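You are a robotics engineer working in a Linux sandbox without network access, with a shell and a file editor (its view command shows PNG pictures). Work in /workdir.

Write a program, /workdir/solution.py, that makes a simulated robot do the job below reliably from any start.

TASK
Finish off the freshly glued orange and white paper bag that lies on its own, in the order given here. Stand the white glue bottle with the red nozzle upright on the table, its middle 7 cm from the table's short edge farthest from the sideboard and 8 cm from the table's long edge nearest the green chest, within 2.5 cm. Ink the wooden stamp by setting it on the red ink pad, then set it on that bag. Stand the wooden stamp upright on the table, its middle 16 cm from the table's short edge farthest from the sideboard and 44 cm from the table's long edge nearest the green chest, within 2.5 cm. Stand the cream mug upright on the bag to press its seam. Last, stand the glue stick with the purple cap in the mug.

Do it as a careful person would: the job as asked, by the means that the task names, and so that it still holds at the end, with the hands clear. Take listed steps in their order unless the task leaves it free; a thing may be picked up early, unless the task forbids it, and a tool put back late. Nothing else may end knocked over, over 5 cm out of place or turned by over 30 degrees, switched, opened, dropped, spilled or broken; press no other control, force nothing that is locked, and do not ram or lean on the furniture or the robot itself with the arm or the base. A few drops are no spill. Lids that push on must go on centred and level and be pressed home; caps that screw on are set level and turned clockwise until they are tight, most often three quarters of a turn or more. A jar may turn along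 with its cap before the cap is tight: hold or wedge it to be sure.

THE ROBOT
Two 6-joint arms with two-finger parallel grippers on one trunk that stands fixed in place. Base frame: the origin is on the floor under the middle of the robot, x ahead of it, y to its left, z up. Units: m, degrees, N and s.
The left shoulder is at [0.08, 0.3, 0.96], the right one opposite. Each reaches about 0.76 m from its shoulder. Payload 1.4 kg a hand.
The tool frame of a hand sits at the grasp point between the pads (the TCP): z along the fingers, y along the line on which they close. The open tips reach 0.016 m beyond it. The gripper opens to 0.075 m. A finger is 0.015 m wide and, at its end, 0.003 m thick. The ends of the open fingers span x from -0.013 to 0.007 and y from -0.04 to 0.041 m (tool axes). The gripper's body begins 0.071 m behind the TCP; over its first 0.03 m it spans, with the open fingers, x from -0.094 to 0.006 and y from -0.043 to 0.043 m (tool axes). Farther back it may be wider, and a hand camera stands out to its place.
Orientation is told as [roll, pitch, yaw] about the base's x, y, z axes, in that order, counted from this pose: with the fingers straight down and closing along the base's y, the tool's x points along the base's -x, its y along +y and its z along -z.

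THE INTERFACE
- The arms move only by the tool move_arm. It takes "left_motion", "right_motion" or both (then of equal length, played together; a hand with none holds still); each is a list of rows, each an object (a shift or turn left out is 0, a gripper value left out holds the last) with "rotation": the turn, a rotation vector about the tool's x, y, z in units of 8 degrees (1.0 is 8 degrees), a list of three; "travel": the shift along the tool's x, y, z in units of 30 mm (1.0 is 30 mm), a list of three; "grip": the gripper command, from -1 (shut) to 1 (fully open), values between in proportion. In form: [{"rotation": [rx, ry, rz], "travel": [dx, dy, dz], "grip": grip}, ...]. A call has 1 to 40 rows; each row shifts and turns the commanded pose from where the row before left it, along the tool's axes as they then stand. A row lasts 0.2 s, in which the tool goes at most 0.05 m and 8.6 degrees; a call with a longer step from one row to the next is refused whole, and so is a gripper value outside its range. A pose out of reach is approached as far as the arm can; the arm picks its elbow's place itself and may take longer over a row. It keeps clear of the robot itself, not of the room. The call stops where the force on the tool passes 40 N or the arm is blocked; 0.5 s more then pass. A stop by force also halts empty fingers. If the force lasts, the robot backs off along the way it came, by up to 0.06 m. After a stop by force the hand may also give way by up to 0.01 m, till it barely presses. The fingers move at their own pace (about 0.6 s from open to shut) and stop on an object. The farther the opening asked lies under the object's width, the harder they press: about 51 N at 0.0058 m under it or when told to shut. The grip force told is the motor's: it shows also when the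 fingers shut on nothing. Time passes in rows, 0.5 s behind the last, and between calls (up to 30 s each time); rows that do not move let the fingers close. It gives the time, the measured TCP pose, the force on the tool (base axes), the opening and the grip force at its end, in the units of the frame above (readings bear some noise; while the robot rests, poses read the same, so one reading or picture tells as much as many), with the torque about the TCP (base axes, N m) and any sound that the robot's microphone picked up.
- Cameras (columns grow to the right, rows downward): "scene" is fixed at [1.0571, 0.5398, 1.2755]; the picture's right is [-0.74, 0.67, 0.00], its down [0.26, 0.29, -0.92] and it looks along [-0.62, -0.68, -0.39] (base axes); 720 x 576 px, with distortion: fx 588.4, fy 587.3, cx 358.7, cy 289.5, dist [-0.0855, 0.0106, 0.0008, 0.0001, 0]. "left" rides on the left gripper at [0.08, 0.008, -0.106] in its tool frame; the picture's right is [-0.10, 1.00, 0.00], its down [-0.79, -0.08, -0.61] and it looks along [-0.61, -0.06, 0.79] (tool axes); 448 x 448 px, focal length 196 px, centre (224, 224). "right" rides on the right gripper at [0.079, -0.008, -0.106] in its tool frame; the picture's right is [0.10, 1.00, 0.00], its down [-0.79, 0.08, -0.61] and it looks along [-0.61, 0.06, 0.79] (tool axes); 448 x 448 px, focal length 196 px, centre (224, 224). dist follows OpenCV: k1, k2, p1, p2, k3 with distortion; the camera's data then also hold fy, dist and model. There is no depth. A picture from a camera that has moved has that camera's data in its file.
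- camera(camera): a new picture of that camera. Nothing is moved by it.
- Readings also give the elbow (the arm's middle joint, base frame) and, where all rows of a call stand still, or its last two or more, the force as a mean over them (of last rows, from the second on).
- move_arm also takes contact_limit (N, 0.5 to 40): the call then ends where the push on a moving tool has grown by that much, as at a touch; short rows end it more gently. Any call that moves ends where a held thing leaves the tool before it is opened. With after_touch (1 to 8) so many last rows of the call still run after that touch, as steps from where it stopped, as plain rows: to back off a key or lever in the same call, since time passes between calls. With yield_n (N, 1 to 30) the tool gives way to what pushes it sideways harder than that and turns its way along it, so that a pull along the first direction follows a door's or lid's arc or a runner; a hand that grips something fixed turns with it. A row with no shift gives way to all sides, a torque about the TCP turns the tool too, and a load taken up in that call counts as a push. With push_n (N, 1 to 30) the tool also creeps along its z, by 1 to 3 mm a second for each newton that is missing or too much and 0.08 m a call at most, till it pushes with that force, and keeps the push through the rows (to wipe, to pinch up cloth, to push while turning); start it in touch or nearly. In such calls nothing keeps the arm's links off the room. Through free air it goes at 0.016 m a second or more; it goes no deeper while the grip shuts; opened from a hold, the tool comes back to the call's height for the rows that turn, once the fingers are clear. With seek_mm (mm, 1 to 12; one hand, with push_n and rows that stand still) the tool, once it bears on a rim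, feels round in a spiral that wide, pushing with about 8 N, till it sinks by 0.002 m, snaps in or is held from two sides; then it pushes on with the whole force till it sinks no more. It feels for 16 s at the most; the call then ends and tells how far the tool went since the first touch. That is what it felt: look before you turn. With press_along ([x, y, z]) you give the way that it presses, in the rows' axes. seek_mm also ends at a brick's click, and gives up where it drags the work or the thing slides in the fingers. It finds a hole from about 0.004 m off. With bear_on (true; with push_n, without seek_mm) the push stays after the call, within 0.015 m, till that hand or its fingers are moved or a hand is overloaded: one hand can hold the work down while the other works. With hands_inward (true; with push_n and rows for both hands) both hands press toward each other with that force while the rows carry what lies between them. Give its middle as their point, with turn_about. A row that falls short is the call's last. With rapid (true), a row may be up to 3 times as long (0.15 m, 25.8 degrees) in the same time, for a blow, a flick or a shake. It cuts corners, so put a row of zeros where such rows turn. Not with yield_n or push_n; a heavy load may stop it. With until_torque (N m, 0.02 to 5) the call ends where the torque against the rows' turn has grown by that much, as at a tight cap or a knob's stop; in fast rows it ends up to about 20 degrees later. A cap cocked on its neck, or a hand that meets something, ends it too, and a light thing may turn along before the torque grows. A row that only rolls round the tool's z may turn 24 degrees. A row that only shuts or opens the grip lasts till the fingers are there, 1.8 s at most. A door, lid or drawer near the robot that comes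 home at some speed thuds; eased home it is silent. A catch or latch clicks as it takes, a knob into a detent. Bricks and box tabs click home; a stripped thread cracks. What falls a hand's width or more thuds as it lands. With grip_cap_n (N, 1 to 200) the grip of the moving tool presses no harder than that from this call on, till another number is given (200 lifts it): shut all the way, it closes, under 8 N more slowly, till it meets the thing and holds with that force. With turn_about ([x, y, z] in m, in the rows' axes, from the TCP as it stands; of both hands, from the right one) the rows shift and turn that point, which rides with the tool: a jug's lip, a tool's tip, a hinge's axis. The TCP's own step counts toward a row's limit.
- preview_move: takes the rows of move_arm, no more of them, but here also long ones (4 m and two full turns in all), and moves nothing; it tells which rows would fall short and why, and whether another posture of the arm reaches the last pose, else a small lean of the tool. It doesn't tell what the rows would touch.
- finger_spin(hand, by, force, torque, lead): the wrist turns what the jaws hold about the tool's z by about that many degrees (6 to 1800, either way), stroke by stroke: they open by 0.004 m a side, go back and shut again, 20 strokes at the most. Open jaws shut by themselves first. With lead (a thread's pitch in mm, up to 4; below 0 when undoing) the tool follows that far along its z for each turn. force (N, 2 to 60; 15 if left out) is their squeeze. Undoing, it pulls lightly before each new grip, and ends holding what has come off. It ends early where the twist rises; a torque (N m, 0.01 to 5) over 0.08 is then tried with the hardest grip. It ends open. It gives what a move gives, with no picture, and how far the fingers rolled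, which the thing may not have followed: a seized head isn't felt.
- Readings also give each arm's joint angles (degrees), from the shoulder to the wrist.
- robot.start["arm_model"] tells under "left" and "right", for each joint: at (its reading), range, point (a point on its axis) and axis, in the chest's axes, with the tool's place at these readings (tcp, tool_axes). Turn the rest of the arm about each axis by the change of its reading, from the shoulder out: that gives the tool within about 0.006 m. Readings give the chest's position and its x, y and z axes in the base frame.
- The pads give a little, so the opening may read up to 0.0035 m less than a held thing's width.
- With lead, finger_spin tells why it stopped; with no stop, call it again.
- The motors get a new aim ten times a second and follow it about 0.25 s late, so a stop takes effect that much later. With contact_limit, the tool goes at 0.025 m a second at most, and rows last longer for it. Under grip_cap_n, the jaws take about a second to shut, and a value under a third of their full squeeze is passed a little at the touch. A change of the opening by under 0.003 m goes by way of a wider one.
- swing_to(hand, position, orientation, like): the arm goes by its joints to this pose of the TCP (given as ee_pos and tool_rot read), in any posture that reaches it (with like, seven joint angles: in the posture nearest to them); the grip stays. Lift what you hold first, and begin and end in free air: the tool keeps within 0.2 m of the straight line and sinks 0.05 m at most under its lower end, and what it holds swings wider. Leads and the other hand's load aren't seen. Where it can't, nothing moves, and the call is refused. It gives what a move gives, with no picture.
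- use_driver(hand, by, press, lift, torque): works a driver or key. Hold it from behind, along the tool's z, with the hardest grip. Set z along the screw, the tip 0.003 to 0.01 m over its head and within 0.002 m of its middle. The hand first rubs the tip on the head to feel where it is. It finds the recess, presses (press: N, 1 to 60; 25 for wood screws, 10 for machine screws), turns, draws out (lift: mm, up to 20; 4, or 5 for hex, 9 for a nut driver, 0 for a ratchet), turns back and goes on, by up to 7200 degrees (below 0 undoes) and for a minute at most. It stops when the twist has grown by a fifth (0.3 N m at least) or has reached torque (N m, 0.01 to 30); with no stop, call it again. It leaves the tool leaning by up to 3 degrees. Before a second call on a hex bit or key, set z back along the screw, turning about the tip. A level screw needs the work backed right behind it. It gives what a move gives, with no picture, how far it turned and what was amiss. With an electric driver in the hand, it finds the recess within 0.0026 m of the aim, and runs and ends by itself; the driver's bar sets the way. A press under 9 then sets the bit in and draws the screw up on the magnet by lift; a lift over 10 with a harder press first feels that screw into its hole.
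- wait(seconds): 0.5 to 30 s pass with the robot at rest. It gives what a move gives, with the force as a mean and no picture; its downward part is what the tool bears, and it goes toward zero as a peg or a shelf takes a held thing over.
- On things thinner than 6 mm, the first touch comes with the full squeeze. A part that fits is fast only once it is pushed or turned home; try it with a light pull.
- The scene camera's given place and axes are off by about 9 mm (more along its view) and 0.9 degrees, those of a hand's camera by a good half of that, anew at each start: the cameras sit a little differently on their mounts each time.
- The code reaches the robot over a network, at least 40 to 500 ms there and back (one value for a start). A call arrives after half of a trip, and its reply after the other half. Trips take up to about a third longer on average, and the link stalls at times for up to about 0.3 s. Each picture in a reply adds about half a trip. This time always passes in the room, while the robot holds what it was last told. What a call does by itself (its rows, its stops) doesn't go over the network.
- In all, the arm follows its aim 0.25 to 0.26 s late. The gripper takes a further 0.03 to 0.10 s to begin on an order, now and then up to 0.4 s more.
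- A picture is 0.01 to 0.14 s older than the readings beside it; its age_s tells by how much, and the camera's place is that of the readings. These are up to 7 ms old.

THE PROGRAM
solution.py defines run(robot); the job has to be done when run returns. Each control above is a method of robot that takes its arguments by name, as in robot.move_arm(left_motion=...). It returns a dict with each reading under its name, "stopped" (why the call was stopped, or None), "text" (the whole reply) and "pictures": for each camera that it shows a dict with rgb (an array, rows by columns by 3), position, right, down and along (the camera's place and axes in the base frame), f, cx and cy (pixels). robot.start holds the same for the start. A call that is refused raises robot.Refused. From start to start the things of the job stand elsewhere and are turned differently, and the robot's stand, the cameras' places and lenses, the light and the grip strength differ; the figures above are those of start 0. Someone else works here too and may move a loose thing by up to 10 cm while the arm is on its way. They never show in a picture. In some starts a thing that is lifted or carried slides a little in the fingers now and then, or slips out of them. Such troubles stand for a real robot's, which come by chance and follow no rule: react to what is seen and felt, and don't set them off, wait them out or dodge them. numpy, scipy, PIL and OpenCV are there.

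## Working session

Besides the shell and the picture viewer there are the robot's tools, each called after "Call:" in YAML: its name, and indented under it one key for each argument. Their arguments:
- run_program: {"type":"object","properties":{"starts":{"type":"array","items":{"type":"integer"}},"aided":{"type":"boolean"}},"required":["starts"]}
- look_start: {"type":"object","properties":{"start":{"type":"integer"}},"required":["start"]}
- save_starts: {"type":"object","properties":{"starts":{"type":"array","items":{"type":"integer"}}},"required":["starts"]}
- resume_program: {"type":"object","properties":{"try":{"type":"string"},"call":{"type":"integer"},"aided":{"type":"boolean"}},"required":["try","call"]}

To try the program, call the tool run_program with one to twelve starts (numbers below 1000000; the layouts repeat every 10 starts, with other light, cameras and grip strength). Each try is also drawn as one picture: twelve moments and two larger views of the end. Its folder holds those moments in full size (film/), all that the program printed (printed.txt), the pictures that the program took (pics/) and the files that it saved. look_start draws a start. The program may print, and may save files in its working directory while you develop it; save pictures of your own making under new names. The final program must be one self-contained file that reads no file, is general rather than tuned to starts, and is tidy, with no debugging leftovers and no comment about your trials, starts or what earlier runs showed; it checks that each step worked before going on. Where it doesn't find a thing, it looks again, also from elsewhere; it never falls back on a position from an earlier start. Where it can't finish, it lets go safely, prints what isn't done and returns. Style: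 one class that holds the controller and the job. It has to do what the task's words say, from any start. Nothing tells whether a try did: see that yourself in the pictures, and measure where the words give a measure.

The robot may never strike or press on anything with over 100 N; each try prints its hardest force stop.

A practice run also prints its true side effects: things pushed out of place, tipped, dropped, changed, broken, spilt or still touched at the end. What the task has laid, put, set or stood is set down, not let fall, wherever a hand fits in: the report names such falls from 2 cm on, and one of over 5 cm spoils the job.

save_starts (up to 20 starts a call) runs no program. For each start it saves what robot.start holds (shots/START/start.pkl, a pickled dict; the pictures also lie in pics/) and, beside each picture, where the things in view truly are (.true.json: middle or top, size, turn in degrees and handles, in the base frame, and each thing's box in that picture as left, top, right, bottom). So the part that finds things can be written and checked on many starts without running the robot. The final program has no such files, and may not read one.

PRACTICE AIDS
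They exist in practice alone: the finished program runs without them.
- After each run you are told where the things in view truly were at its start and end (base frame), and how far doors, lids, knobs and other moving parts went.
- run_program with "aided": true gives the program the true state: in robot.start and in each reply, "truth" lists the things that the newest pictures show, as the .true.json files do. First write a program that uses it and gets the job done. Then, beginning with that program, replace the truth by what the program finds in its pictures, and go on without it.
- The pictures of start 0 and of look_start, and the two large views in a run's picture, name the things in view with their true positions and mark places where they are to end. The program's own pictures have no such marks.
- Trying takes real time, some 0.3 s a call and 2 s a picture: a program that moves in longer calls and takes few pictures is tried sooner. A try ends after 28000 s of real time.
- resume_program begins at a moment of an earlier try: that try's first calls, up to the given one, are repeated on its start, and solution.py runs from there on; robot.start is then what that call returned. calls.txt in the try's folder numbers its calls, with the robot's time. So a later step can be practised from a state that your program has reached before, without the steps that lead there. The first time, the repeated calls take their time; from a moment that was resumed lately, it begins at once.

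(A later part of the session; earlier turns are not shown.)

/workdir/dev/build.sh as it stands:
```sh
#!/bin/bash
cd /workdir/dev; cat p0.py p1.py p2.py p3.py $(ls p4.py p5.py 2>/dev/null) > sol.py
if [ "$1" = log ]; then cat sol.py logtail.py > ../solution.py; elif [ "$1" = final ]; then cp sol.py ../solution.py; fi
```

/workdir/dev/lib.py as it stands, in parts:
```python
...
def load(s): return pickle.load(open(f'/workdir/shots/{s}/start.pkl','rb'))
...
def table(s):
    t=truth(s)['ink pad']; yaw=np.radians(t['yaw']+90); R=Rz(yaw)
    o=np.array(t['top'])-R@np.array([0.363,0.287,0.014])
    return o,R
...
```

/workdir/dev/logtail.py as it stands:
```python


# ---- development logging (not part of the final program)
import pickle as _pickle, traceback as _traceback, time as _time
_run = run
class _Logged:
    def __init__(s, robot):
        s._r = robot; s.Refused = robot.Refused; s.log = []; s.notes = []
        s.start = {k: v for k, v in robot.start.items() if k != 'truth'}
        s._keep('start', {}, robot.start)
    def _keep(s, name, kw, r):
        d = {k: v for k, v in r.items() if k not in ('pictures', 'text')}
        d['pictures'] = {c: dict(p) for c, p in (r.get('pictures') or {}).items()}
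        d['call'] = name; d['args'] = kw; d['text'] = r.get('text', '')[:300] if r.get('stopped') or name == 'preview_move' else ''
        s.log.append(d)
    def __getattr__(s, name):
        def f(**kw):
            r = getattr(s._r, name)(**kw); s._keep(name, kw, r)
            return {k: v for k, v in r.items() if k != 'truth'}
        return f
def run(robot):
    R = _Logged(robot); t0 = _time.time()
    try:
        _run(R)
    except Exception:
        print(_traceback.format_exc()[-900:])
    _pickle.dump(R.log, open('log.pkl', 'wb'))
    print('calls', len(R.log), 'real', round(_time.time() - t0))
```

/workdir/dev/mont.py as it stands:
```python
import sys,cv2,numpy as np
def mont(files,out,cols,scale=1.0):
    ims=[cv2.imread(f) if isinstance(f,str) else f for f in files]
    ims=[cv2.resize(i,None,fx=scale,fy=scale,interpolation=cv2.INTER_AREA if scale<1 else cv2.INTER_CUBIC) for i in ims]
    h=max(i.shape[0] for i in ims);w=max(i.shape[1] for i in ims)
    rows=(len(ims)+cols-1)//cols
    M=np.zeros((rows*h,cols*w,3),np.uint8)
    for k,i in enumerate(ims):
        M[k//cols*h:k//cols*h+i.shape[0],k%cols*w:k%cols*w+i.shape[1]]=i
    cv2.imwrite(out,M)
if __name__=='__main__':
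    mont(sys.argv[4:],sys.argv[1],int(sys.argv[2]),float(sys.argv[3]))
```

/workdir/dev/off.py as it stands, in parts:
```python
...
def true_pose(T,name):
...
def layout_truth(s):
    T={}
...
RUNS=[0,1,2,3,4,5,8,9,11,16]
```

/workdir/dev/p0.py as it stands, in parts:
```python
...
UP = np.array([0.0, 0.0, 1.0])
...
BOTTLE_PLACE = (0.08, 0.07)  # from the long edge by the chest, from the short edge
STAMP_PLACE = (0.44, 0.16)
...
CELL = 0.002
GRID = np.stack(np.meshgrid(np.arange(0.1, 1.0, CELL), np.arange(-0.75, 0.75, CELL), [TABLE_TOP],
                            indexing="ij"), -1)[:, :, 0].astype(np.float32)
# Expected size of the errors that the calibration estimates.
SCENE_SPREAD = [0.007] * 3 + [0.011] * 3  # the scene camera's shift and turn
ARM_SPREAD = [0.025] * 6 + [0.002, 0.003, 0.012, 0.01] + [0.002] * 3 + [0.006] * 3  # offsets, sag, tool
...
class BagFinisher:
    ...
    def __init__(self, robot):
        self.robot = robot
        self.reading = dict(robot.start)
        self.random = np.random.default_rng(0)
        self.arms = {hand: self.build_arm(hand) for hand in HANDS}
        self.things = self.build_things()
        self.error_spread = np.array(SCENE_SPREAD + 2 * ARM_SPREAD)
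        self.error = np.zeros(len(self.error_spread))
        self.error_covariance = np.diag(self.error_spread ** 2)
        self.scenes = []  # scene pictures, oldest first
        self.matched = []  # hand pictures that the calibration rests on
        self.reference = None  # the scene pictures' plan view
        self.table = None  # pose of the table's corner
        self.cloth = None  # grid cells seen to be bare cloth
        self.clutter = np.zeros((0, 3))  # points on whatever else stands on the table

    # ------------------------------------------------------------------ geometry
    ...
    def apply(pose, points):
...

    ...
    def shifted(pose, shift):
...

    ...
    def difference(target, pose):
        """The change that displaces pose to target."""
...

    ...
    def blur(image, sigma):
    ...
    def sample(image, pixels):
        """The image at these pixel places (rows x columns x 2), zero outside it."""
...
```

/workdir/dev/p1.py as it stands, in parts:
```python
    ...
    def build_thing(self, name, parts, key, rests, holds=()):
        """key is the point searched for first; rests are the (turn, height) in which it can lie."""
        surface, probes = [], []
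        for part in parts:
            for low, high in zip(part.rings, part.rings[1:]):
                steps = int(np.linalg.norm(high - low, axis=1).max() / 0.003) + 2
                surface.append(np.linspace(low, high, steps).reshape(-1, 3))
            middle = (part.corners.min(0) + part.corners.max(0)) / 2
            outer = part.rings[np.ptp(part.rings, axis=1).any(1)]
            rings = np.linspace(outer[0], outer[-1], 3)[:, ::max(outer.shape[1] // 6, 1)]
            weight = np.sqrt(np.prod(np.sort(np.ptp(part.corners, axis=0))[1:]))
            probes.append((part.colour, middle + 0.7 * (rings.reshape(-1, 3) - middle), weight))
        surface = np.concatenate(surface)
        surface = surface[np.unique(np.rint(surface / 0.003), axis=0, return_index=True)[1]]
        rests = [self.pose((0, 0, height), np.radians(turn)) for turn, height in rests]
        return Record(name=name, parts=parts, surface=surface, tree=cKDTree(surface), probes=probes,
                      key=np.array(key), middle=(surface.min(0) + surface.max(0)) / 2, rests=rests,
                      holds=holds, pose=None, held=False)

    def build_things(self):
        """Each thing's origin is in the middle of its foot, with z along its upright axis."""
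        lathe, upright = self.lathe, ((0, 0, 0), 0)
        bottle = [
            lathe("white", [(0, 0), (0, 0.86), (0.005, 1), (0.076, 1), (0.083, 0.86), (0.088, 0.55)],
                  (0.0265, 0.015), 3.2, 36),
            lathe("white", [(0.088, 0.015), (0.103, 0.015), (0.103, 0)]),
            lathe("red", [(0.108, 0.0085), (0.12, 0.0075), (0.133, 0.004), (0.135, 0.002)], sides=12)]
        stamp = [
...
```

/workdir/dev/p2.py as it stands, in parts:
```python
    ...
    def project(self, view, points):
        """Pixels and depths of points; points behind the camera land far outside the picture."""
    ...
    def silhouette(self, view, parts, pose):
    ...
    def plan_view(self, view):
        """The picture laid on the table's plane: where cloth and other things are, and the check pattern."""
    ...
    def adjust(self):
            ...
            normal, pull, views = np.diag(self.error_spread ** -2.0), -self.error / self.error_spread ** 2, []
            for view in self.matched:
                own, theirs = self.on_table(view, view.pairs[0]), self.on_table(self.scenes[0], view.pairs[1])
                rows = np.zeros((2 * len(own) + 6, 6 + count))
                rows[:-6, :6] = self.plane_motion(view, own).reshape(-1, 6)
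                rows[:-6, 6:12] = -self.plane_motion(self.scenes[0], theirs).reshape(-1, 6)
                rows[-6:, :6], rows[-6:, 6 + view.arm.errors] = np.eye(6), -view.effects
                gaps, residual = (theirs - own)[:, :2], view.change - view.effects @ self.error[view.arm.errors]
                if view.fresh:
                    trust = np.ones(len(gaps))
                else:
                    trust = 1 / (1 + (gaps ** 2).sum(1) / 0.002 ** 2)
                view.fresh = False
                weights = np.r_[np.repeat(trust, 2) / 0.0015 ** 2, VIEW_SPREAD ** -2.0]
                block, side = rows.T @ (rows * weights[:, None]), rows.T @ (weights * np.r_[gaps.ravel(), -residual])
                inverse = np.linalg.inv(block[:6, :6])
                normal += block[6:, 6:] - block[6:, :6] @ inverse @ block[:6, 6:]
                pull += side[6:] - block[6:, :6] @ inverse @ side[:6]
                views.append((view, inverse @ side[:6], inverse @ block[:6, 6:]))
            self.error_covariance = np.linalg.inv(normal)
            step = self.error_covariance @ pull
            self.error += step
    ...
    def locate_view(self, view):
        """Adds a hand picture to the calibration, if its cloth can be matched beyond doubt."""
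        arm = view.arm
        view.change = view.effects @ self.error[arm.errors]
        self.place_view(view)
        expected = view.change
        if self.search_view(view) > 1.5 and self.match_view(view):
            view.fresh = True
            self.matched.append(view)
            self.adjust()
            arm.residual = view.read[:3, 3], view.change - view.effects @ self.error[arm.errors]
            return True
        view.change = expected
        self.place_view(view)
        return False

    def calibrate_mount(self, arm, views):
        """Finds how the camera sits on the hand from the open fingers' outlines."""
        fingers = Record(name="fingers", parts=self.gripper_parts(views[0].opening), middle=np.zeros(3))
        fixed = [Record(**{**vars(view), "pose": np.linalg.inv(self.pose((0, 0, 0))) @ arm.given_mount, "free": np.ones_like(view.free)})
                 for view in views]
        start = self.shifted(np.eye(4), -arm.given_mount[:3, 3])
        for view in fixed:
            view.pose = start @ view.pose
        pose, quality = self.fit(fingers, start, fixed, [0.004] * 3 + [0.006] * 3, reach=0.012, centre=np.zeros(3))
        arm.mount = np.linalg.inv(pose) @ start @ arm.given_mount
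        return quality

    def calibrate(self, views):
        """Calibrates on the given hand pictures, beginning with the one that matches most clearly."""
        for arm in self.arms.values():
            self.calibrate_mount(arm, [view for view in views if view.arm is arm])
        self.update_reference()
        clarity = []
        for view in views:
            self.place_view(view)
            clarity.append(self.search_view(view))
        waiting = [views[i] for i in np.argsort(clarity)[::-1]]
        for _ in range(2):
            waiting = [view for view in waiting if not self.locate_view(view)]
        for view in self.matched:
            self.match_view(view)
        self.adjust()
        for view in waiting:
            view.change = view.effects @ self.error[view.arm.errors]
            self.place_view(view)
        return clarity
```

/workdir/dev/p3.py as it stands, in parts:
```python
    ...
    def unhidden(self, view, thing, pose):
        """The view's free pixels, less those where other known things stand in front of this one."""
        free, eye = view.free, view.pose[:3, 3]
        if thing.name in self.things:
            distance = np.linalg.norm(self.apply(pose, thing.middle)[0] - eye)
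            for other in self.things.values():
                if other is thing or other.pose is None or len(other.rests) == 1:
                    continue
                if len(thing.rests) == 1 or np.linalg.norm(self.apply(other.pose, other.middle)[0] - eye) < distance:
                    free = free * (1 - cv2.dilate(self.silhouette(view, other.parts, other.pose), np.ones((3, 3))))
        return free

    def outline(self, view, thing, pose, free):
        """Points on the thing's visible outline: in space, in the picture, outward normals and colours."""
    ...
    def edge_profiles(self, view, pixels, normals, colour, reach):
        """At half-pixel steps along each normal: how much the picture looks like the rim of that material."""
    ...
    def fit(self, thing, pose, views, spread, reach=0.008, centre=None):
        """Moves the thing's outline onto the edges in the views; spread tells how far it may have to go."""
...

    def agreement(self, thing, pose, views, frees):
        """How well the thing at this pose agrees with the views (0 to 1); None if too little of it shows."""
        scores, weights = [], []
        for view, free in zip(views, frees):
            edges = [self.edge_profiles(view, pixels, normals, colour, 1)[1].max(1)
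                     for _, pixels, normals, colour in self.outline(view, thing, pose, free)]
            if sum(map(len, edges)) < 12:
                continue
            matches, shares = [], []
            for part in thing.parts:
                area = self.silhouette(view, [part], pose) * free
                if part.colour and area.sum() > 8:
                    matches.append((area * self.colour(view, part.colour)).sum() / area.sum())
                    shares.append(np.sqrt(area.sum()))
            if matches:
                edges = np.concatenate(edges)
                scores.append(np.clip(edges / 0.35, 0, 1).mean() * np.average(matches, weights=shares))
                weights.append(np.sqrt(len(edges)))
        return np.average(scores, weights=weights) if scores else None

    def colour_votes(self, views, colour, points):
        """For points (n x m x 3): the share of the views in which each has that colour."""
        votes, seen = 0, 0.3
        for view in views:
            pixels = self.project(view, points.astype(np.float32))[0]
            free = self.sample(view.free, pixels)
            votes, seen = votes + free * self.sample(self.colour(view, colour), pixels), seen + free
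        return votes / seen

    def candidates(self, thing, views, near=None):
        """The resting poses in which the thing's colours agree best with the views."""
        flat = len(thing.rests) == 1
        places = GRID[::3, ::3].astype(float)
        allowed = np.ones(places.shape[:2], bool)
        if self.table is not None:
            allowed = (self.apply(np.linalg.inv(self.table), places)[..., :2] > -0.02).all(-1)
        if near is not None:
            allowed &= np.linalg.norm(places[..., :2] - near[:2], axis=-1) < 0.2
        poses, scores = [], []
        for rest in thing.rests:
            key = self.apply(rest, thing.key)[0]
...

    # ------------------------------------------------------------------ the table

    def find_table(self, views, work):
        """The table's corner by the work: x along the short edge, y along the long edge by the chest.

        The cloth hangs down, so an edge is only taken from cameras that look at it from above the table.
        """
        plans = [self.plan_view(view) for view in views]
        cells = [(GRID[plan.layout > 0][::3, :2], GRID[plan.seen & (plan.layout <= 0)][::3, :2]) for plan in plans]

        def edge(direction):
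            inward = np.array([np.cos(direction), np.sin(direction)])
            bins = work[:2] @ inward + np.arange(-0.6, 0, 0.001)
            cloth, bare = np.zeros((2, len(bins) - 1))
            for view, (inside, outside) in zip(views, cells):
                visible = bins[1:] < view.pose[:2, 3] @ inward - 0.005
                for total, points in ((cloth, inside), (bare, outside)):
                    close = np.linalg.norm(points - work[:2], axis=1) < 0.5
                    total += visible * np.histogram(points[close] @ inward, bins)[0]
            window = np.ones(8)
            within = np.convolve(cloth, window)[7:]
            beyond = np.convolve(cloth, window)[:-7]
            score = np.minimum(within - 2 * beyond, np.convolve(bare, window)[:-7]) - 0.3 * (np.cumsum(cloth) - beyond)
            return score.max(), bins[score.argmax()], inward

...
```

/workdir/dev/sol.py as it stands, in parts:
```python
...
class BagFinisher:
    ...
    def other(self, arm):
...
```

View /workdir/dev/b.png

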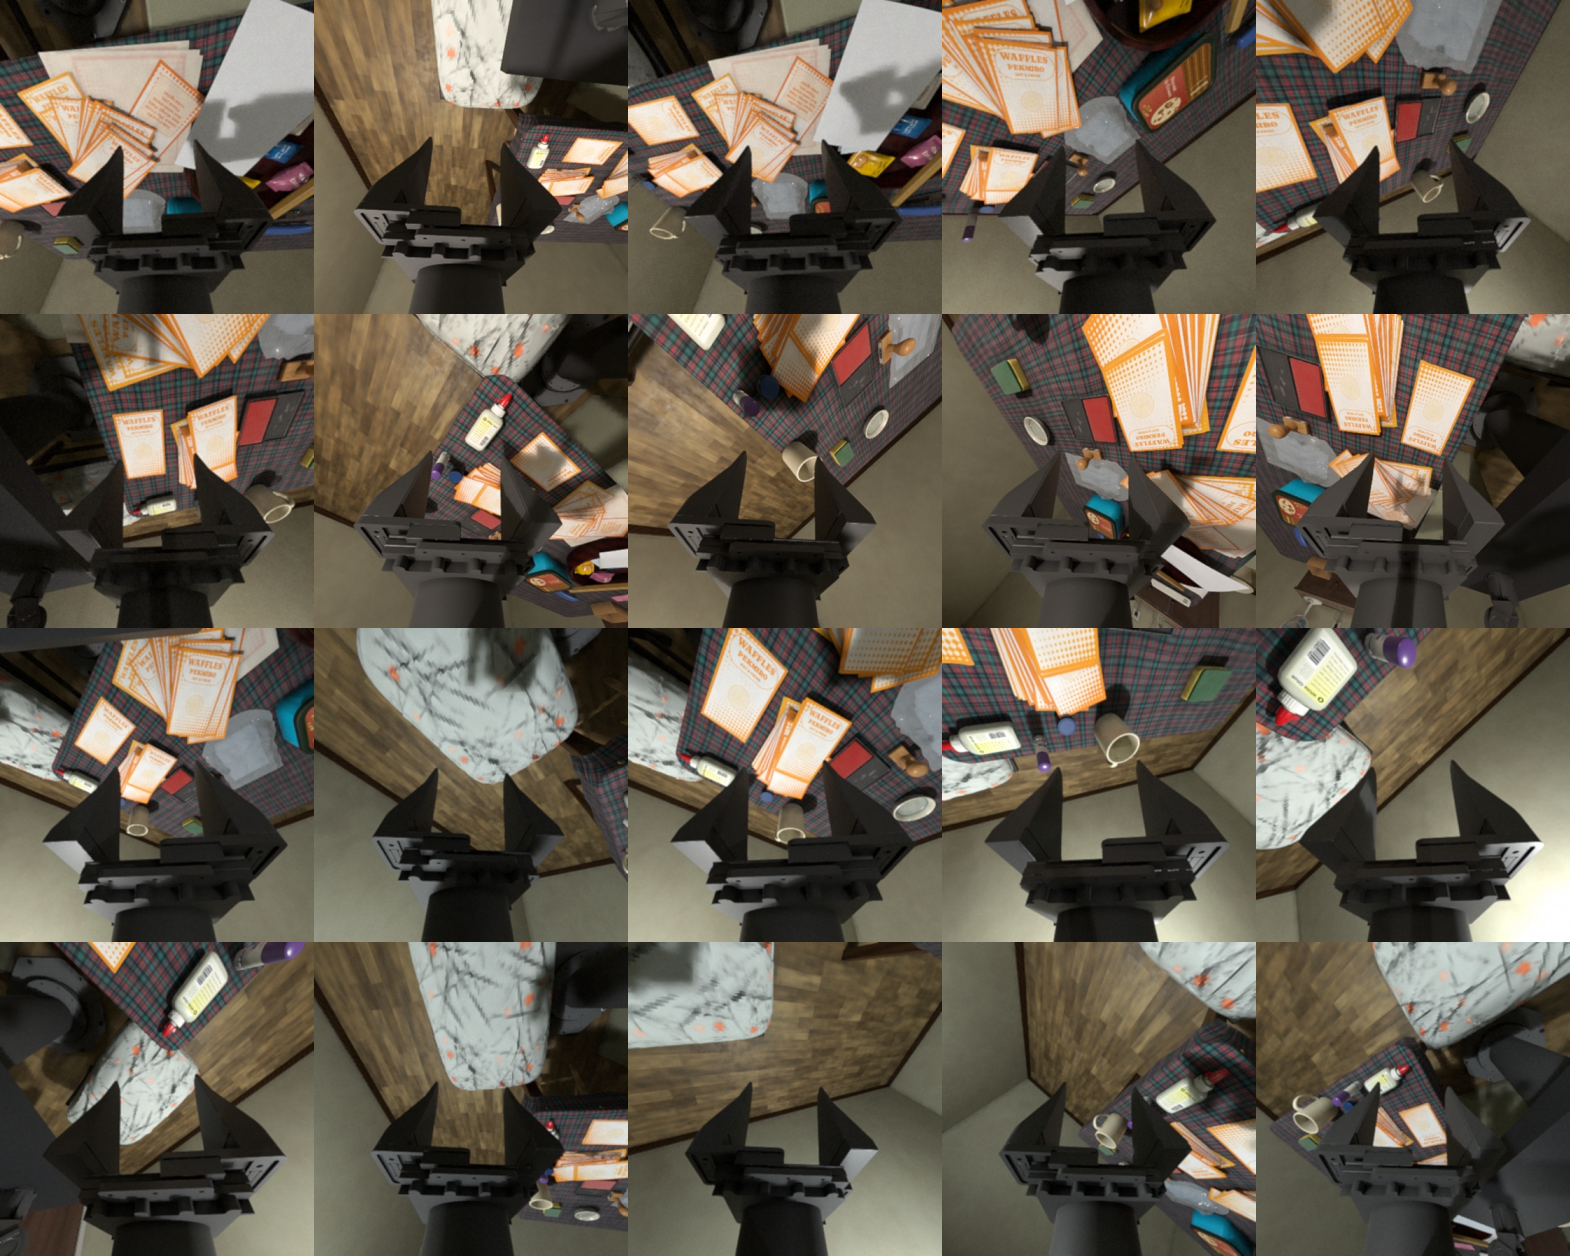

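```bash
cd /workdir/dev; python - <<'E'
s=open('p3.py').read()
a=s.index('    def agreement('); b=s.index('    # ------------------------------------------------------------------ the table')
s=s[:a]+'''    def agreement(self, thing, pose, views, frees):
        """How well the thing at this pose agrees with the views (0 to 1); None if too little of it shows."""
        rims, matches = [], {}
        for view, free in zip(views, frees):
            edges = [self.edge_profiles(view, pixels, normals, colour, 1)[1].max(1)
                     for _, pixels, normals, colour in self.outline(view, thing, pose, free)]
            if sum(map(len, edges)) < 12:
                continue
            edges = np.concatenate(edges)
            rims.append((np.clip(edges / 0.35, 0, 1).mean(), np.sqrt(len(edges))))
            whole = self.silhouette(view, thing.parts, pose)
            for colour in {part.colour for part in thing.parts} - {None}:
                own = [part for part in thing.parts if part.colour == colour]
                rest = [part for part in thing.parts if part.colour != colour]
                area = (whole - self.silhouette(view, rest, pose) if own[0] is thing.parts[0]
                        else self.silhouette(view, own, pose)) * free
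                if area.sum() > 8:
                    match = (area * self.colour(view, colour)).sum() / area.sum()
                    matches.setdefault(colour, []).append((match, np.sqrt(area.sum())))
        if not matches:
            return None

        def mean(pairs):
            return np.average([value for value, _ in pairs], weights=[weight for _, weight in pairs])

        return mean(rims) * np.prod([mean(pairs) for pairs in matches.values()]) ** (1 / len(matches))

    def colour_votes(self, views, colour, points):
        """For points (n x m x 3): the share of the views in which each has that colour."""
        votes, seen = 0, 0.3
        for view in views:
            pixels = self.project(view, points.astype(np.float32))[0]
            free = self.sample(view.free, pixels)
            votes, seen = votes + free * self.sample(self.colour(view, colour), pixels), seen + free
        return votes / seen

    def colour_score(self, thing, poses, views):
        """How well the thing's colours agree with the views in each pose, and stop at its sides."""
        score = np.prod([self.colour_votes(views, colour, self.apply(poses, points)).mean(1)
                         for colour, points in thing.probes.items()], 0) ** (1 / len(thing.probes))
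        around = self.colour_votes(views, thing.parts[0].colour, self.apply(poses, thing.surround)).mean(1)
        return score * (1 - (1 if thing.flat else 0.5) * around)

    def candidates(self, thing, views, near=None):
        """The resting poses in which the thing's colours agree best with the views."""
        places = GRID[::3, ::3].astype(float)
        allowed = self.on_cloth[::3, ::3].copy()
        if near is not None:
            allowed &= np.linalg.norm(places[..., :2] - near[:2], axis=-1) < 0.2
        girth = np.ptp(thing.parts[-1].corners if len(thing.probes) > 1 else thing.surface, axis=0)[:2].min()
        found = []
        for rest in thing.rests:
            votes = self.colour_votes(views, thing.parts[-1].colour, places + self.apply(rest, thing.key)[0, 2] * UP)
            votes = self.blur(votes, girth / (12 * CELL)) - 0.7 * self.blur(votes, girth / (3 * CELL))
            peaks = allowed & (votes > cv2.dilate(votes, np.ones((9, 9))) - 0.06) & (votes > 0.03)
            spots = places[peaks][np.argsort(-votes[peaks])[:300]]
            turned = self.pose(turn=np.radians(np.arange(0, 180 if thing.flat else 360, 10))[:, None] * UP) @ rest
            turned = self.shifted(turned, -self.apply(turned, thing.key)[:, 0] * (1, 1, 0))
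            tries = (self.pose(spots)[:, None] @ turned).reshape(-1, 4, 4)
            scores = self.colour_score(thing, tries, views) if len(tries) else []
            middles = self.apply(tries, thing.middle)[:, 0]
            for _ in range(3 * bool(len(tries))):
                best = scores.argmax()
                found.append((scores[best], tries[best]))
                scores[np.linalg.norm(middles - middles[best], axis=1) < 0.02] = 0
        found.sort(key=lambda pair: -pair[0])
        return [pose for score, pose in found[:6] if score > 0.55 * found[0][0]]

    def fit_resting(self, thing, pose, views, reach=0.008):
        """Fits a thing that rests on the table or on something flat; one that lies may also lie askew."""
        return self.fit(thing, pose, views, [0.01, 0.01, 0.0007, 0.003, 0.003, 0.3] if pose[2, 2] > 0.99
                        else [0.01, 0.01, 0.002, 0.03, 0.03, 0.2], reach)

    def search(self, thing, views, near=None):
        """The pose that agrees best with the views, and how well."""
        fits = [self.fit_resting(thing, pose, views) for pose in self.candidates(thing, views, near)]
        pose, quality = max(fits, key=lambda fit: fit[1] or 0, default=(None, 0))
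        if quality and thing.name == "mug":
            turned = pose @ self.pose(turn=np.radians(np.arange(0, 360, 5))[:, None] * UP)
            handle = np.array([part.corners.mean(0) for part in thing.parts[1:]])
            votes = self.colour_votes(views, "cream", self.apply(turned, handle)).mean(1)
            pose, quality = self.fit_resting(thing, turned[(votes + np.roll(votes, 1) + np.roll(votes, -1)).argmax()],
                                             views, 0.004)
        return pose, quality or 0

'''+s[b:]
s=s.replace("len(other.rests) == 1","other.flat").replace("len(thing.rests) == 1","thing.flat")
s=s.replace('np.arange(-0.6, 0, 0.001)','np.arange(-0.5, 0, 0.001)')
s=s.replace('''    def find_table(self, views, work):''','''    def map_cloth(self, views):
        """Notes where bare cloth was seen, and the region that it spans."""
        self.cloth = np.max([self.plan_view(view).inner for view in views], 0) > 0
        solid = cv2.morphologyEx(np.uint8(self.cloth), cv2.MORPH_OPEN, np.ones((9, 9)))
        if not solid.any():
            raise RuntimeError("I do not see the table")
        self.on_cloth = cv2.fillConvexPoly(solid, cv2.convexHull(cv2.findNonZero(solid)), 1) > 0

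    def find_table(self, views, work):''')
open('p3.py','w').write(s)
s=open('p1.py').read()
a=s.index('        surface, probes = [], []'); b=s.index('    def build_things')
s=s[:a]+'''        surface, probes = [], {}
        for part in parts:
            for low, high in zip(part.rings, part.rings[1:]):
                steps = int(np.linalg.norm(high - low, axis=1).max() / 0.003) + 2
                surface.append(np.linspace(low, high, steps).reshape(-1, 3))
            outer = part.rings[np.ptp(part.rings, axis=1).any(1)]
            rings = np.linspace(outer[0], outer[-1], 3)[:, ::outer.shape[1] // 6].reshape(-1, 3)
            inner = 0.7 * rings + 0.3 * rings.mean(0)
            probes.setdefault(part.colour, []).extend(inner if np.ptp(inner) > 0.09 or part is parts[0] else inner[::3])
        surface = np.concatenate(surface)
        surface = surface[np.unique(np.rint(surface / 0.003), axis=0, return_index=True)[1]]
        foot = np.ptp(parts[0].corners, axis=0) / 2 + (0.013, 0.013, 0)
        surround = [foot * (x, y, 1) for x in np.linspace(-1, 1, 5) for y in np.linspace(-1, 1, 5) if 1 in (abs(x), abs(y))]
        rests = [self.pose((0, 0, height), np.radians(turn)) for turn, height in rests]
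        return Record(name=name, parts=parts, surface=surface, tree=cKDTree(surface), surround=np.array(surround),
                      probes={colour: np.array(points) for colour, points in probes.items()}, key=np.array(key),
                      middle=(surface.min(0) + surface.max(0)) / 2, rests=rests, flat=not holds, holds=holds,
                      pose=None, quality=0, held=False)

'''+s[b:]
open('p1.py','w').write(s)
s=open('p0.py').read()
s=s.replace("        self.cloth = None  # grid cells seen to be bare cloth\n","        self.cloth = None  # grid cells seen to be bare cloth\n        self.on_cloth = None  # grid cells within the cloth's bounds\n").replace("[0.007] * 3 + [0.011] * 3","[0.009] * 3 + [0.011] * 3")
open('p0.py','w').write(s)
s=open('p2.py').read()
a=s.index('        fixed = [Record('); b=s.index('    def calibrate(self')
s=s[:a]+'''        camera = self.pose(axes=arm.given_mount[:3, :3])
        fixed = [Record(**{**vars(view), "pose": camera, "free": np.ones_like(view.free)}) for view in views]
        pose, _ = self.fit(fingers, self.pose(-arm.given_mount[:3, 3]), fixed, [0.005] * 3 + [0.006] * 3,
                           reach=0.014, centre=np.zeros(3))
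        arm.mount = np.linalg.inv(pose) @ camera

'''+s[b:]
s=s.replace('''                if view.fresh:
                    trust = np.ones(len(gaps))
                else:
                    trust = 1 / (1 + (gaps ** 2).sum(1) / 0.002 ** 2)
                view.fresh = False
''','''                trust = 1 / (1 + (gaps ** 2).sum(1) / (0.002 ** 2 + np.median((gaps ** 2).sum(1))))
''').replace("            view.fresh = True\n","")
open('p2.py','w').write(s)
E
./build.sh; cat > t3.py <<'E'
from off import *
import multiprocessing as mp
cv2.setNumThreads(1)
def job(s):
    B,V=pickle.load(open(f'/tmp/cal{s}.pkl','rb')); B.things=B.build_things(); T=layout_truth(s); views=V+B.scenes[-1:]
    B.map_cloth(views); out=f'{s}: '; t=time.time(); D=[]
    for n,th in B.things.items():
        F=[B.fit_resting(th,p,views) for p in B.candidates(th,views)]; th.pose,q=B.search(th,views)
        tp=true_pose(T,n); d=B.difference(th.pose,tp); D.append(d[:3])
        wrong=max([f[1] or 0 for f in F if np.linalg.norm(B.apply(f[0],th.middle)-B.apply(tp,th.middle))>.03 or abs(abs(f[0][2,2])-abs(tp[2,2]))>.3],default=0)
        ang=np.degrees(d[5]); 
        if n not in('mug','glue bottle'): ang=(ang+90)%180-90
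        if n=='glue bottle': ang=np.degrees(np.arccos(th.pose[:3,2]@tp[:3,2]))+100*(abs(th.pose[2,1])<.8)
        out+=f'{n[-5:]} {q:.2f}/{wrong:.2f} {(d[:3]*1000).round().astype(int)} {ang*(n!="glue stick"):.0f} | '
    tb,sc=B.find_table(views,B.things['bag'].pose[:3,3]); o,R=table(s); B.table=tb
    g=[(B.apply(tb,np.array([*p,0]))[0]-(o+R@[*p,0]))[:2]*1000 for p in(BOTTLE_PLACE,STAMP_PLACE)]
    out+=f'table {g[0].round()} {g[1].round()} {sc:.0f} t{time.time()-t:.0f}'
    for v in V+B.scenes: v.colours={}
    pickle.dump((B,V),open(f'/tmp/found{s}.pkl','wb'))
    return out
if __name__=='__main__':
    with mp.Pool(2) as p:
        for o in p.imap(job,RUNS): print(o)
E
export OMP_NUM_THREADS=1 OPENBLAS_NUM_THREADS=1; python t2.py; python t3.py
```

```text
0 clar [  8   4  19   8  41  75   9  26  22 218] matched 10 t 16 res 1.9 [2.7 0.  0.4] [ 1.3  3.3 -5.4]
1 clar [ 2  1  8 29  1  3  1  0  0  3] matched 9 t 16 res 1.3 [-1.2  4.3 -6.3] [ 0.2 -4.  -0. ]
2 clar [ 7  1  2  3 15 22 10 30 51 50] matched 10 t 18 res 1.6 [ 7.9  5.  -3.1] [ 9.6 -6.2 -7.9]
3 clar [ 1  5 15  6 16 38 45  4  1 36] matched 10 t 13 res 1.8 [-3.9  6.5 -3.9] [-8.1  7.1  0.8]
4 clar [22 33 15  6 44 32 10 53 17 37] matched 10 t 17 res 2.0 [ 3.9  2.6 -6.2] [ 0.8 -2.8  1.7]
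5 clar [ 7  0  5  1 18 76 27  0  1 47] matched 10 t 15 res 2.4 [ 1.4  0.4 -0.9] [-4.7 -2.7 -0.9]
8 clar [ 4 10  5  9 14 11 16  5  9  8] matched 10 t 17 res 1.7 [ 7.8  1.  -4.4] [ 7.1 -2.9 -2.2]
9 clar [14  3  3  7  2 50 26 27 13 49] matched 10 t 15 res 1.9 [-4.4  3.   9.4] [0.7 2.9 7.8]
11 clar [14  2  6  5  0 16  3  0  5 13] matched 9 t 13 res 1.3 [-7.8 -0.4  1.9] [ 6.  -2.6 -7.5]
16 clar [17  2  6  1  9 26  3  0  3 22] matched 10 t 13 res 0.8 [ 5.1 -1.3 -1.7] [-2.1  3.4 -0.5]
Still running in the background as job /tmp/bash_jobs.1000/851d3ebdfe05 (pid 2053).
```

```bash
cat /tmp/bash_jobs.1000/851d3ebdfe05/stdout /tmp/bash_jobs.1000/851d3ebdfe05/stderr | tail -12; ps aux --sort=-%cpu | head -5; free -m; ls -la /tmp/cal*.pkl /tmp/found*
```

```text
0 clar [  8   4  19   8  41  75   9  26  22 218] matched 10 t 16 res 1.9 [2.7 0.  0.4] [ 1.3  3.3 -5.4]
1 clar [ 2  1  8 29  1  3  1  0  0  3] matched 9 t 16 res 1.3 [-1.2  4.3 -6.3] [ 0.2 -4.  -0. ]
2 clar [ 7  1  2  3 15 22 10 30 51 50] matched 10 t 18 res 1.6 [ 7.9  5.  -3.1] [ 9.6 -6.2 -7.9]
3 clar [ 1  5 15  6 16 38 45  4  1 36] matched 10 t 13 res 1.8 [-3.9  6.5 -3.9] [-8.1  7.1  0.8]
4 clar [22 33 15  6 44 32 10 53 17 37] matched 10 t 17 res 2.0 [ 3.9  2.6 -6.2] [ 0.8 -2.8  1.7]
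5 clar [ 7  0  5  1 18 76 27  0  1 47] matched 10 t 15 res 2.4 [ 1.4  0.4 -0.9] [-4.7 -2.7 -0.9]
8 clar [ 4 10  5  9 14 11 16  5  9  8] matched 10 t 17 res 1.7 [ 7.8  1.  -4.4] [ 7.1 -2.9 -2.2]
9 clar [14  3  3  7  2 50 26 27 13 49] matched 10 t 15 res 1.9 [-4.4  3.   9.4] [0.7 2.9 7.8]
11 clar [14  2  6  5  0 16  3  0  5 13] matched 9 t 13 res 1.3 [-7.8 -0.4  1.9] [ 6.  -2.6 -7.5]
16 clar [17  2  6  1  9 26  3  0  3 22] matched 10 t 13 res 0.8 [ 5.1 -1.3 -1.7] [-2.1  3.4 -0.5]
USER       PID %CPU %MEM    VSZ   RSS TTY      STAT START   TIME COMMAND
root        50  0.6  0.0      0     0 ?        S    15:21   0:29 [kswapd0]
root         1  0.2  0.3  64864 12880 ?        S<Ll 15:21   0:11 /process_api --firecracker-init --addr 0.0.0.0:2024 --max-ws-buffer-size 32768 --block-local-connections --log-vsock-port 5002 --control-vsock-port 5001 --listen-vsock-port 2024 --tcp-readiness-only --auth-required
root      2077  0.1  0.0      0     0 ?        I    16:27   0:00 [kdamond.0]
               total        used        free      shared  buff/cache   available
Mem:            3984         285        3795          13          55        3699
Swap:              0           0           0
-rw-r--r-- 1 agent agent 25999479 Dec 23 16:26 /tmp/cal0.pkl
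-rw-r--r-- 1 agent agent 25990061 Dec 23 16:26 /tmp/cal1.pkl
-rw-r--r-- 1 agent agent 25993677 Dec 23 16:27 /tmp/cal11.pkl
-rw-r--r-- 1 agent agent 25999509 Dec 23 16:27 /tmp/cal16.pkl
-rw-r--r-- 1 agent agent 25999613 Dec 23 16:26 /tmp/cal2.pkl
-rw-r--r-- 1 agent agent 25992306 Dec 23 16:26 /tmp/cal3.pkl
-rw-r--r-- 1 agent agent 26004531 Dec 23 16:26 /tmp/cal4.pkl
-rw-r--r-- 1 agent agent 26001296 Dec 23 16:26 /tmp/cal5.pkl
-rw-r--r-- 1 agent agent 26008097 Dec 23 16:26 /tmp/cal8.pkl
-rw-r--r-- 1 agent agent 26002240 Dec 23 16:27 /tmp/cal9.pklls: cannot access '/tmp/found*': No such file or directory
```

```bash
kill -- -$(cat /tmp/bash_jobs.1000/851d3ebdfe05/pid); cd /workdir/dev; export OMP_NUM_THREADS=1 OPENBLAS_NUM_THREADS=1; timeout 100 python -X faulthandler -c "
import t3; print(t3.job(0))" 2>&1 | tail -15
```

```text
(no output)
```

```bash
cd /workdir/dev; export OMP_NUM_THREADS=1 OPENBLAS_NUM_THREADS=1; timeout 60 python -X faulthandler -c "
import faulthandler; faulthandler.dump_traceback_later(20,exit=True)
import t3; print(t3.job(0))" 2>&1 | tail -15; echo rc $?
```

```text
rc 0
```

```bash
cd /workdir/dev; export OMP_NUM_THREADS=1 OPENBLAS_NUM_THREADS=1; ulimit -v 2500000; timeout 60 python -u -X faulthandler -c "
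import t3; print('imported'); print(t3.job(0))" > /tmp/o.txt 2>&1; echo rc $?; tail -12 /tmp/o.txt
```

```text
rc 1
    import t3; print('imported'); print(t3.job(0))
                                        ~~~~~~^^^
  File "/workdir/dev/t3.py", line 8, in job
    F=[B.fit_resting(th,p,views) for p in B.candidates(th,views)]; th.pose,q=B.search(th,views)
                                          ~~~~~~~~~~~~^^^^^^^^^^
  File "/workdir/dev/sol.py", line 782, in candidates
    middles = self.apply(tries, thing.middle)[:, 0]
              ~~~~~~~~~~^^^^^^^^^^^^^^^^^^^^^
  File "/workdir/dev/sol.py", line 82, in apply
    return points @ np.swapaxes(pose[..., :3, :3], -1, -2) + pose[..., None, :3, 3]
           ~~~~~~~~~~~~~~~~~~~~~~~~~~~~~~~~~~~~~~~~~~~~~~~~^~~~~~~~~~~~~~~~~~~~~~~~
numpy._core._exceptions._ArrayMemoryError: Unable to allocate 2.61 GiB for an array with shape (10800, 10800, 3) and data type float64
```

```bash
cd /workdir/dev; sed -i 's/return points @ np.swapaxes/return np.atleast_2d(points) @ np.swapaxes/' p0.py; ./build.sh; export OMP_NUM_THREADS=1 OPENBLAS_NUM_THREADS=1; timeout 500 python t3.py
```

```text
0: stick 0.47/0.00 [-7 -5  1] 0 | ottle 0.80/0.31 [-6 -5  0] 1 | stamp 0.84/0.64 [-3 -7  0] -0 | mug 0.89/0.76 [-6 -7  1] -3 | k pad 0.93/0.51 [ -8 -10   0] -0 | bag 0.63/0.63 [154  12  -1] -76 | table [-2. -3.] [-2. -3.] 477 t13
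1: stick 0.62/0.00 [ 5 -5  1] 0 | ottle 0.86/0.27 [ 3 -5  1] 0 | stamp 0.73/0.61 [ 7 -5  0] -9 | mug 0.83/0.36 [ 6 -8  2] 2 | k pad 0.69/0.68 [ 1 -5  0] -1 | bag 0.98/0.61 [ 6 -6  1] -1 | table [ 5. -3.] [ 5. -3.] 343 t12
2: stick 0.61/0.00 [-10  -4   1] 0 | ottle 0.81/0.18 [-9 -1  0] 1 | stamp 0.70/0.41 [-9 -3  0] -10 | mug 0.90/0.40 [-10  -2   2] 2 | k pad 0.91/0.58 [-13  -6   0] -0 | bag 0.61/0.61 [160 -90   0] -78 | table [-6.  6.] [-6.  6.] 237 t14
3: stick 0.46/0.24 [ 8 -2  1] 0 | ottle 0.75/0.24 [ 8 -1  1] 1 | stamp 0.73/0.39 [ 9 -3  0] 5 | mug 0.76/0.79 [8 0 2] 115 | k pad 0.95/0.54 [ 6 -5  0] -0 | bag 0.99/0.62 [10 -2  1] -0 | table [13.  2.] [13.  2.] 298 t14
4: stick 0.44/0.21 [ -3 -11   1] -0 | ottle 0.80/0.27 [-3 -9  1] 1 | stamp 0.74/0.37 [  2 -14   0] 3 | mug 0.87/0.70 [ -5 -14   2] -82 | k pad 0.95/0.56 [ -3 -17   0] -1 | bag 1.00/0.63 [ 1 -7  1] -2 | table [-2. -6.] [ -0. -14.] 420 t14
5: stick 0.43/0.00 [ 7 -5  1] -0 | ottle 0.86/0.18 [ 7 -3  0] 1 | stamp 0.80/0.40 [10 -8  0] -7 | mug 0.91/0.47 [ 6 -8  2] 2 | k pad 0.88/0.50 [ 12 -10   0] -1 | bag 0.64/0.64 [177 -84   0] -81 | table [11. -3.] [11. -3.] 456 t13
8: stick 0.50/0.31 [-1  4  1] -0 | ottle 0.66/0.30 [-2  4  0] 2 | stamp 0.73/0.33 [-8  7  0] 5 | mug 0.87/0.43 [-2  7  2] 5 | k pad 0.80/0.00 [-6  4  1] 7 | bag 0.98/0.00 [-6  1  2] 1 | table [ 1. -1.] [-2.  9.] 239 t13
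9: stick 0.31/0.25 [-5  1  0] -0 | ottle 0.68/0.23 [-5  1  0] 1 | stamp 0.63/0.32 [-5 -1  1] -2 | mug 0.80/0.69 [-5  0  1] -3 | k pad 0.87/0.63 [-4 -3  1] 5 | bag 0.63/0.57 [ -5 -21   2] 0 | table [-2. -0.] [-2. -0.] 271 t14
11: stick 0.50/0.18 [ 6 -8  1] -0 | ottle 0.83/0.28 [ 5 -7  0] 1 | stamp 0.63/0.37 [10 -8  0] -5 | mug 0.94/0.22 [  7 -10   2] 4 | k pad 0.91/0.42 [ 3 -7  0] -1 | bag 0.98/0.43 [ 8 -9  1] -0 | table [ 7. -6.] [ 5. -5.] 269 t12
16: stick 0.43/0.15 [-1  2  1] -0 | ottle 0.78/0.31 [-3  3  1] 1 | stamp 0.76/0.41 [-3  4  0] 6 | mug 0.91/0.86 [0 3 2] 24 | k pad 0.91/0.60 [-6  1  0] 0 | bag 0.64/0.64 [435 548   0] 84 | table [ 17. 898.] [-247.  450.] 42 t13
```

```bash
cd /workdir/dev; export OMP_NUM_THREADS=1; cat > t4.py <<'E'
from off import *
ims=[]
for s in (0,2,5,9,16):
    B,V=pickle.load(open(f'/tmp/found{s}.pkl','rb')); T=layout_truth(s); views=V+B.scenes[-1:]; th=B.things['bag']
    p,q=B.fit_resting(th,true_pose(T,'bag'),views); print(s,round(q,2),B.colour_score(th,p[None],views)*100,[ (B.colour_score(th,c[None],views)*100,c[:2,3]*100) for c in B.candidates(th,views)])
    places=GRID[::3,::3].astype(float); votes=B.colour_votes(views,'paper',places); ims.append(cv2.cvtColor(np.uint8(votes*255*(.5+.5*B.on_cloth[::3,::3])),cv2.COLOR_GRAY2BGR))
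mont(ims,'a.png',3,2)
E
python t4.py
```

```text
0 0.97 [91.] [(array([60.5], dtype=float32), array([54.4, -3.6])), (array([60.1], dtype=float32), array([85. , 47.4])), (array([58.], dtype=float32), array([ 55.6, -14.4]))]
2 0.99 [82.2] [(array([59.4], dtype=float32), array([49.6, -8.4])), (array([55.6], dtype=float32), array([ 50.2, -10.8])), (array([53.6], dtype=float32), array([48.4,  1.8]))]
5 1.0 [91.4] [(array([61.1], dtype=float32), array([ 51.4, -10.2])), (array([59.9], dtype=float32), array([50.8,  1.2])), (array([59.1], dtype=float32), array([50.8, -7.8]))]
9 0.96 [88.8] [(array([78.8], dtype=float32), array([32.8, -6.6])), (array([65.3], dtype=float32), array([49. , -2.4])), (array([61.6], dtype=float32), array([ 50.8, -13.8]))]
16 0.97 [90.4] [(array([66.9], dtype=float32), array([77.8, 49.2])), (array([62.2], dtype=float32), array([49. , -2.4])), (array([59.8], dtype=float32), array([ 50.8, -13.8]))]
```

View /workdir/dev/a.png

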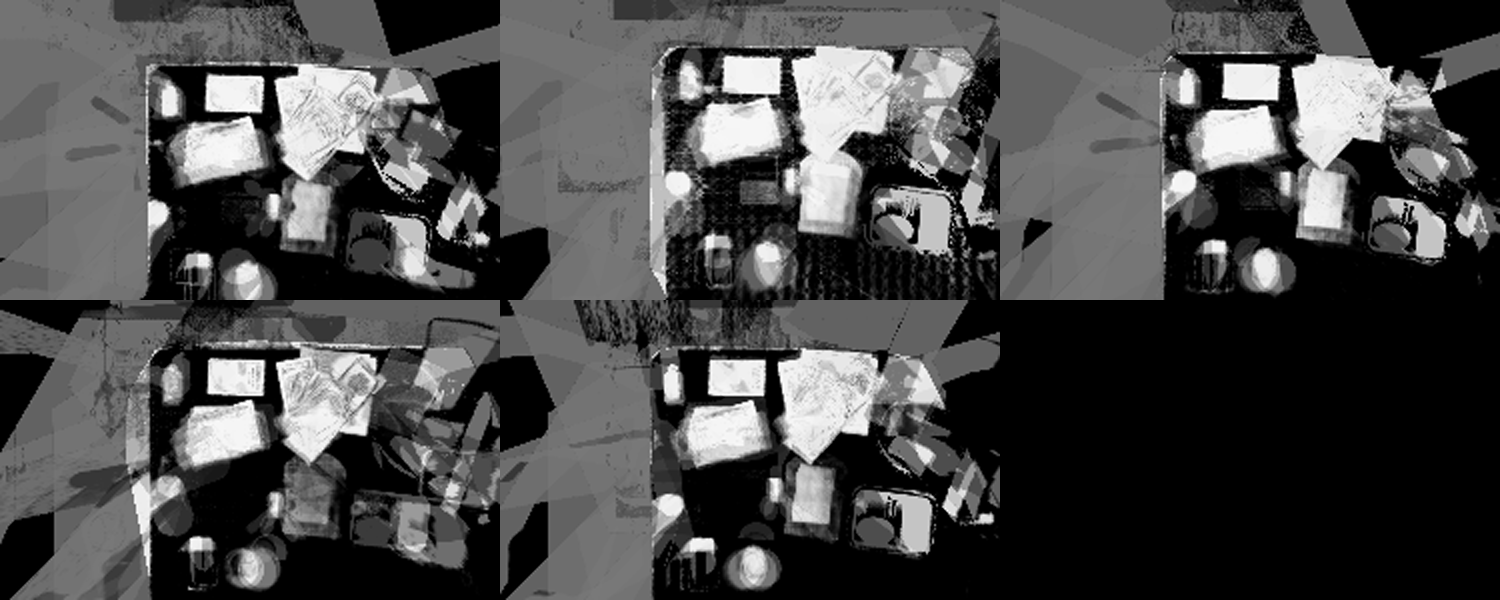

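```bash
cd /workdir/dev; python - <<'E'
s=open('p3.py').read()
s=s.replace('''            peaks = allowed & (votes > cv2.dilate(votes, np.ones((9, 9))) - 0.06) & (votes > 0.03)
            spots = places[peaks][np.argsort(-votes[peaks])[:300]]
''','''            peaks = allowed & (votes == cv2.dilate(votes, np.ones((5, 5)))) & (votes > 0.02)
            beside = 0.005 * np.array(list(itertools.product(range(-2, 3), range(-2, 3), [0])))
            spots = (places[peaks][np.argsort(-votes[peaks])[:12], None] + beside).reshape(-1, 3)
''')
a=s.index('            turned = pose @ self.pose(turn=np.radians(np.arange(0, 360, 5))'); b=s.index('        return pose, quality or 0')
s=s[:a]+'''            pose, quality = self.fit_resting(thing, self.find_handle(thing, pose, views), views, 0.004)
'''+s[b:]
s=s.replace('''    def search(self, thing''','''    def find_handle(self, mug, pose, views):
        """The mug turned so that its handle lies on the most edges."""
        handle = Record(parts=[Record(colour=None, corners=mug.parts[0].corners)] + mug.parts[1:])
        frees = [self.unhidden(view, mug, pose) for view in views]

        def evidence(turned):
            return sum((np.clip(self.edge_profiles(view, pixels, normals, colour, 2)[1].max(1), 0, 0.5) - 0.22).sum()
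                       for view, free in zip(views, frees)
                       for _, pixels, normals, colour in self.outline(view, handle, turned, free))

        return max(pose @ self.pose(turn=np.radians(np.arange(0, 360, 9))[:, None] * UP), key=evidence)

    def search(self, thing''')
open('p3.py','w').write(s)
E
./build.sh; export OMP_NUM_THREADS=1 OPENBLAS_NUM_THREADS=1; timeout 500 python t3.py; cat > t4.py <<'E'
from off import *
ims=[]
def crop(B,v,th,pose,size=200):
    px,d=B.project(v,B.apply(pose,th.middle)); r=0.075*v.focal[0]/d[0]
    if d[0]<.03 or not(10<px[0,0]<v.rgb.shape[1]-10 and 10<px[0,1]<v.rgb.shape[0]-10) or B.sample(v.free,px[None])[0,0]<.5: return None
    k=size/2/r; M=np.array([[k,0,size/2-k*(px[0,0]-.5)],[0,k,size/2-k*(px[0,1]-.5)]])
    im=cv2.warpAffine((255*(v.rgb[...,::-1]/255.)**.7).astype(np.uint8),M,(size,size),flags=cv2.INTER_CUBIC)
    for _,p,_,_ in B.outline(v,th,pose,v.free):
        for q in p: cv2.circle(im,np.int32(((q-px[0])*k+size/2)*4).tolist(),3,(0,255,0),-1,shift=2)
    return r,im
if __name__=='__main__':
  for s,n in ((3,'mug'),(4,'mug'),(16,'mug'),(2,'stamp'),(9,'glue stick'),(0,'ink pad')):
    B,V=pickle.load(open(f'/tmp/found{s}.pkl','rb')); th=B.things[n]
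    c=sorted([c for c in (crop(B,v,th,th.pose) for v in V+B.scenes[-1:]) if c],key=lambda c:-c[0])[:7]
    ims+=[x[1] for x in c]+[np.zeros((200,200,3),np.uint8)]*(7-len(c))
  mont(ims,'a.png',7,1)
E
python t4.py
```

```text
0: stick 0.47/0.00 [-7 -5  1] 0 | ottle 0.80/0.26 [-6 -5  0] 1 | stamp 0.84/0.47 [-3 -7  0] -0 | mug 0.89/0.76 [-6 -7  1] -3 | k pad 0.81/0.57 [  0 -10   1] -1 | bag 0.97/0.31 [-3 -2  1] -1 | table [-3. -5.] [-3. -5.] 368 t15
1: stick 0.62/0.00 [ 5 -5  1] 0 | ottle 0.86/0.15 [ 3 -5  1] 0 | stamp 0.73/0.60 [ 7 -5  0] -9 | mug 0.83/0.28 [ 6 -8  2] 2 | k pad 0.74/0.74 [-341  244    0] 27 | bag 0.98/0.24 [ 5 -5  1] -1 | table [ 5. -3.] [ 5. -3.] 343 t14
2: stick 0.61/0.00 [-10  -4   1] 0 | ottle 0.81/0.15 [-9 -1  1] 1 | stamp 0.70/0.33 [-9 -3  0] -10 | mug 0.90/0.27 [-10  -2   2] 2 | k pad 0.87/0.54 [-8 -5  1] 6 | bag 0.99/0.67 [-9 -5  1] -1 | table [-7.  5.] [-7.  5.] 133 t15
3: stick 0.46/0.19 [ 8 -2  1] 0 | ottle 0.75/0.31 [ 8 -1  1] 1 | stamp 0.73/0.36 [ 9 -3  0] 5 | mug 0.86/0.79 [8 0 2] -1 | k pad 0.92/0.38 [9 0 0] -5 | bag 0.99/0.62 [10 -2  1] -0 | table [13.  2.] [13.  2.] 298 t15
4: stick 0.44/0.21 [ -3 -11   1] -0 | ottle 0.79/0.27 [-3 -9  1] 1 | stamp 0.74/0.40 [  2 -14   0] 3 | mug 0.89/0.87 [ -5 -14   2] 0 | k pad 0.84/0.65 [  4 -17   0] -1 | bag 0.99/0.58 [ 1 -7  1] -2 | table [-2. -6.] [ -0. -14.] 420 t16
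5: stick 0.43/0.00 [ 7 -5  1] -0 | ottle 0.86/0.20 [ 7 -3  0] 1 | stamp 0.80/0.40 [10 -8  0] -7 | mug 0.91/0.49 [ 6 -8  2] 1 | k pad 0.90/0.50 [  6 -10   0] -1 | bag 1.00/0.64 [10 -3  0] -1 | table [12. -2.] [12. -2.] 288 t15
8: stick 0.50/0.32 [-1  5  1] -0 | ottle 0.66/0.24 [-2  4  0] 2 | stamp 0.73/0.27 [-8  7  0] 5 | mug 0.87/0.45 [-2  8  2] 5 | k pad 0.80/0.39 [-6  4  1] 7 | bag 0.98/0.56 [-6  1  2] 1 | table [ 1. -1.] [-2.  9.] 239 t17
9: stick 0.31/0.27 [-5  1  0] -0 | ottle 0.68/0.26 [-5  1  0] 1 | stamp 0.63/0.24 [-5 -1  1] -2 | mug 0.80/0.46 [-5  0  1] -3 | k pad 0.87/0.63 [-4 -3  1] 5 | bag 0.96/0.58 [-4 -1  1] 0 | table [-3. -0.] [-3. -0.] 271 t17
11: stick 0.50/0.18 [ 6 -8  1] -0 | ottle 0.83/0.15 [ 5 -7  0] 1 | stamp 0.63/0.26 [10 -8  0] -5 | mug 0.94/0.23 [  7 -10   2] 4 | k pad 0.91/0.00 [ 3 -7  0] -1 | bag 0.98/0.00 [ 8 -9  1] -0 | table [ 7. -6.] [ 5. -5.] 271 t15
16: stick 0.42/0.15 [-2  3  1] -0 | ottle 0.78/0.19 [-3  3  1] 1 | stamp 0.76/0.42 [-3  4  0] 6 | mug 0.94/0.83 [0 3 2] -3 | k pad 0.88/0.68 [-2  1  0] 6 | bag 0.97/0.65 [-2  1  1] 0 | table [-1.  4.] [-1.  4.] 334 t16
```

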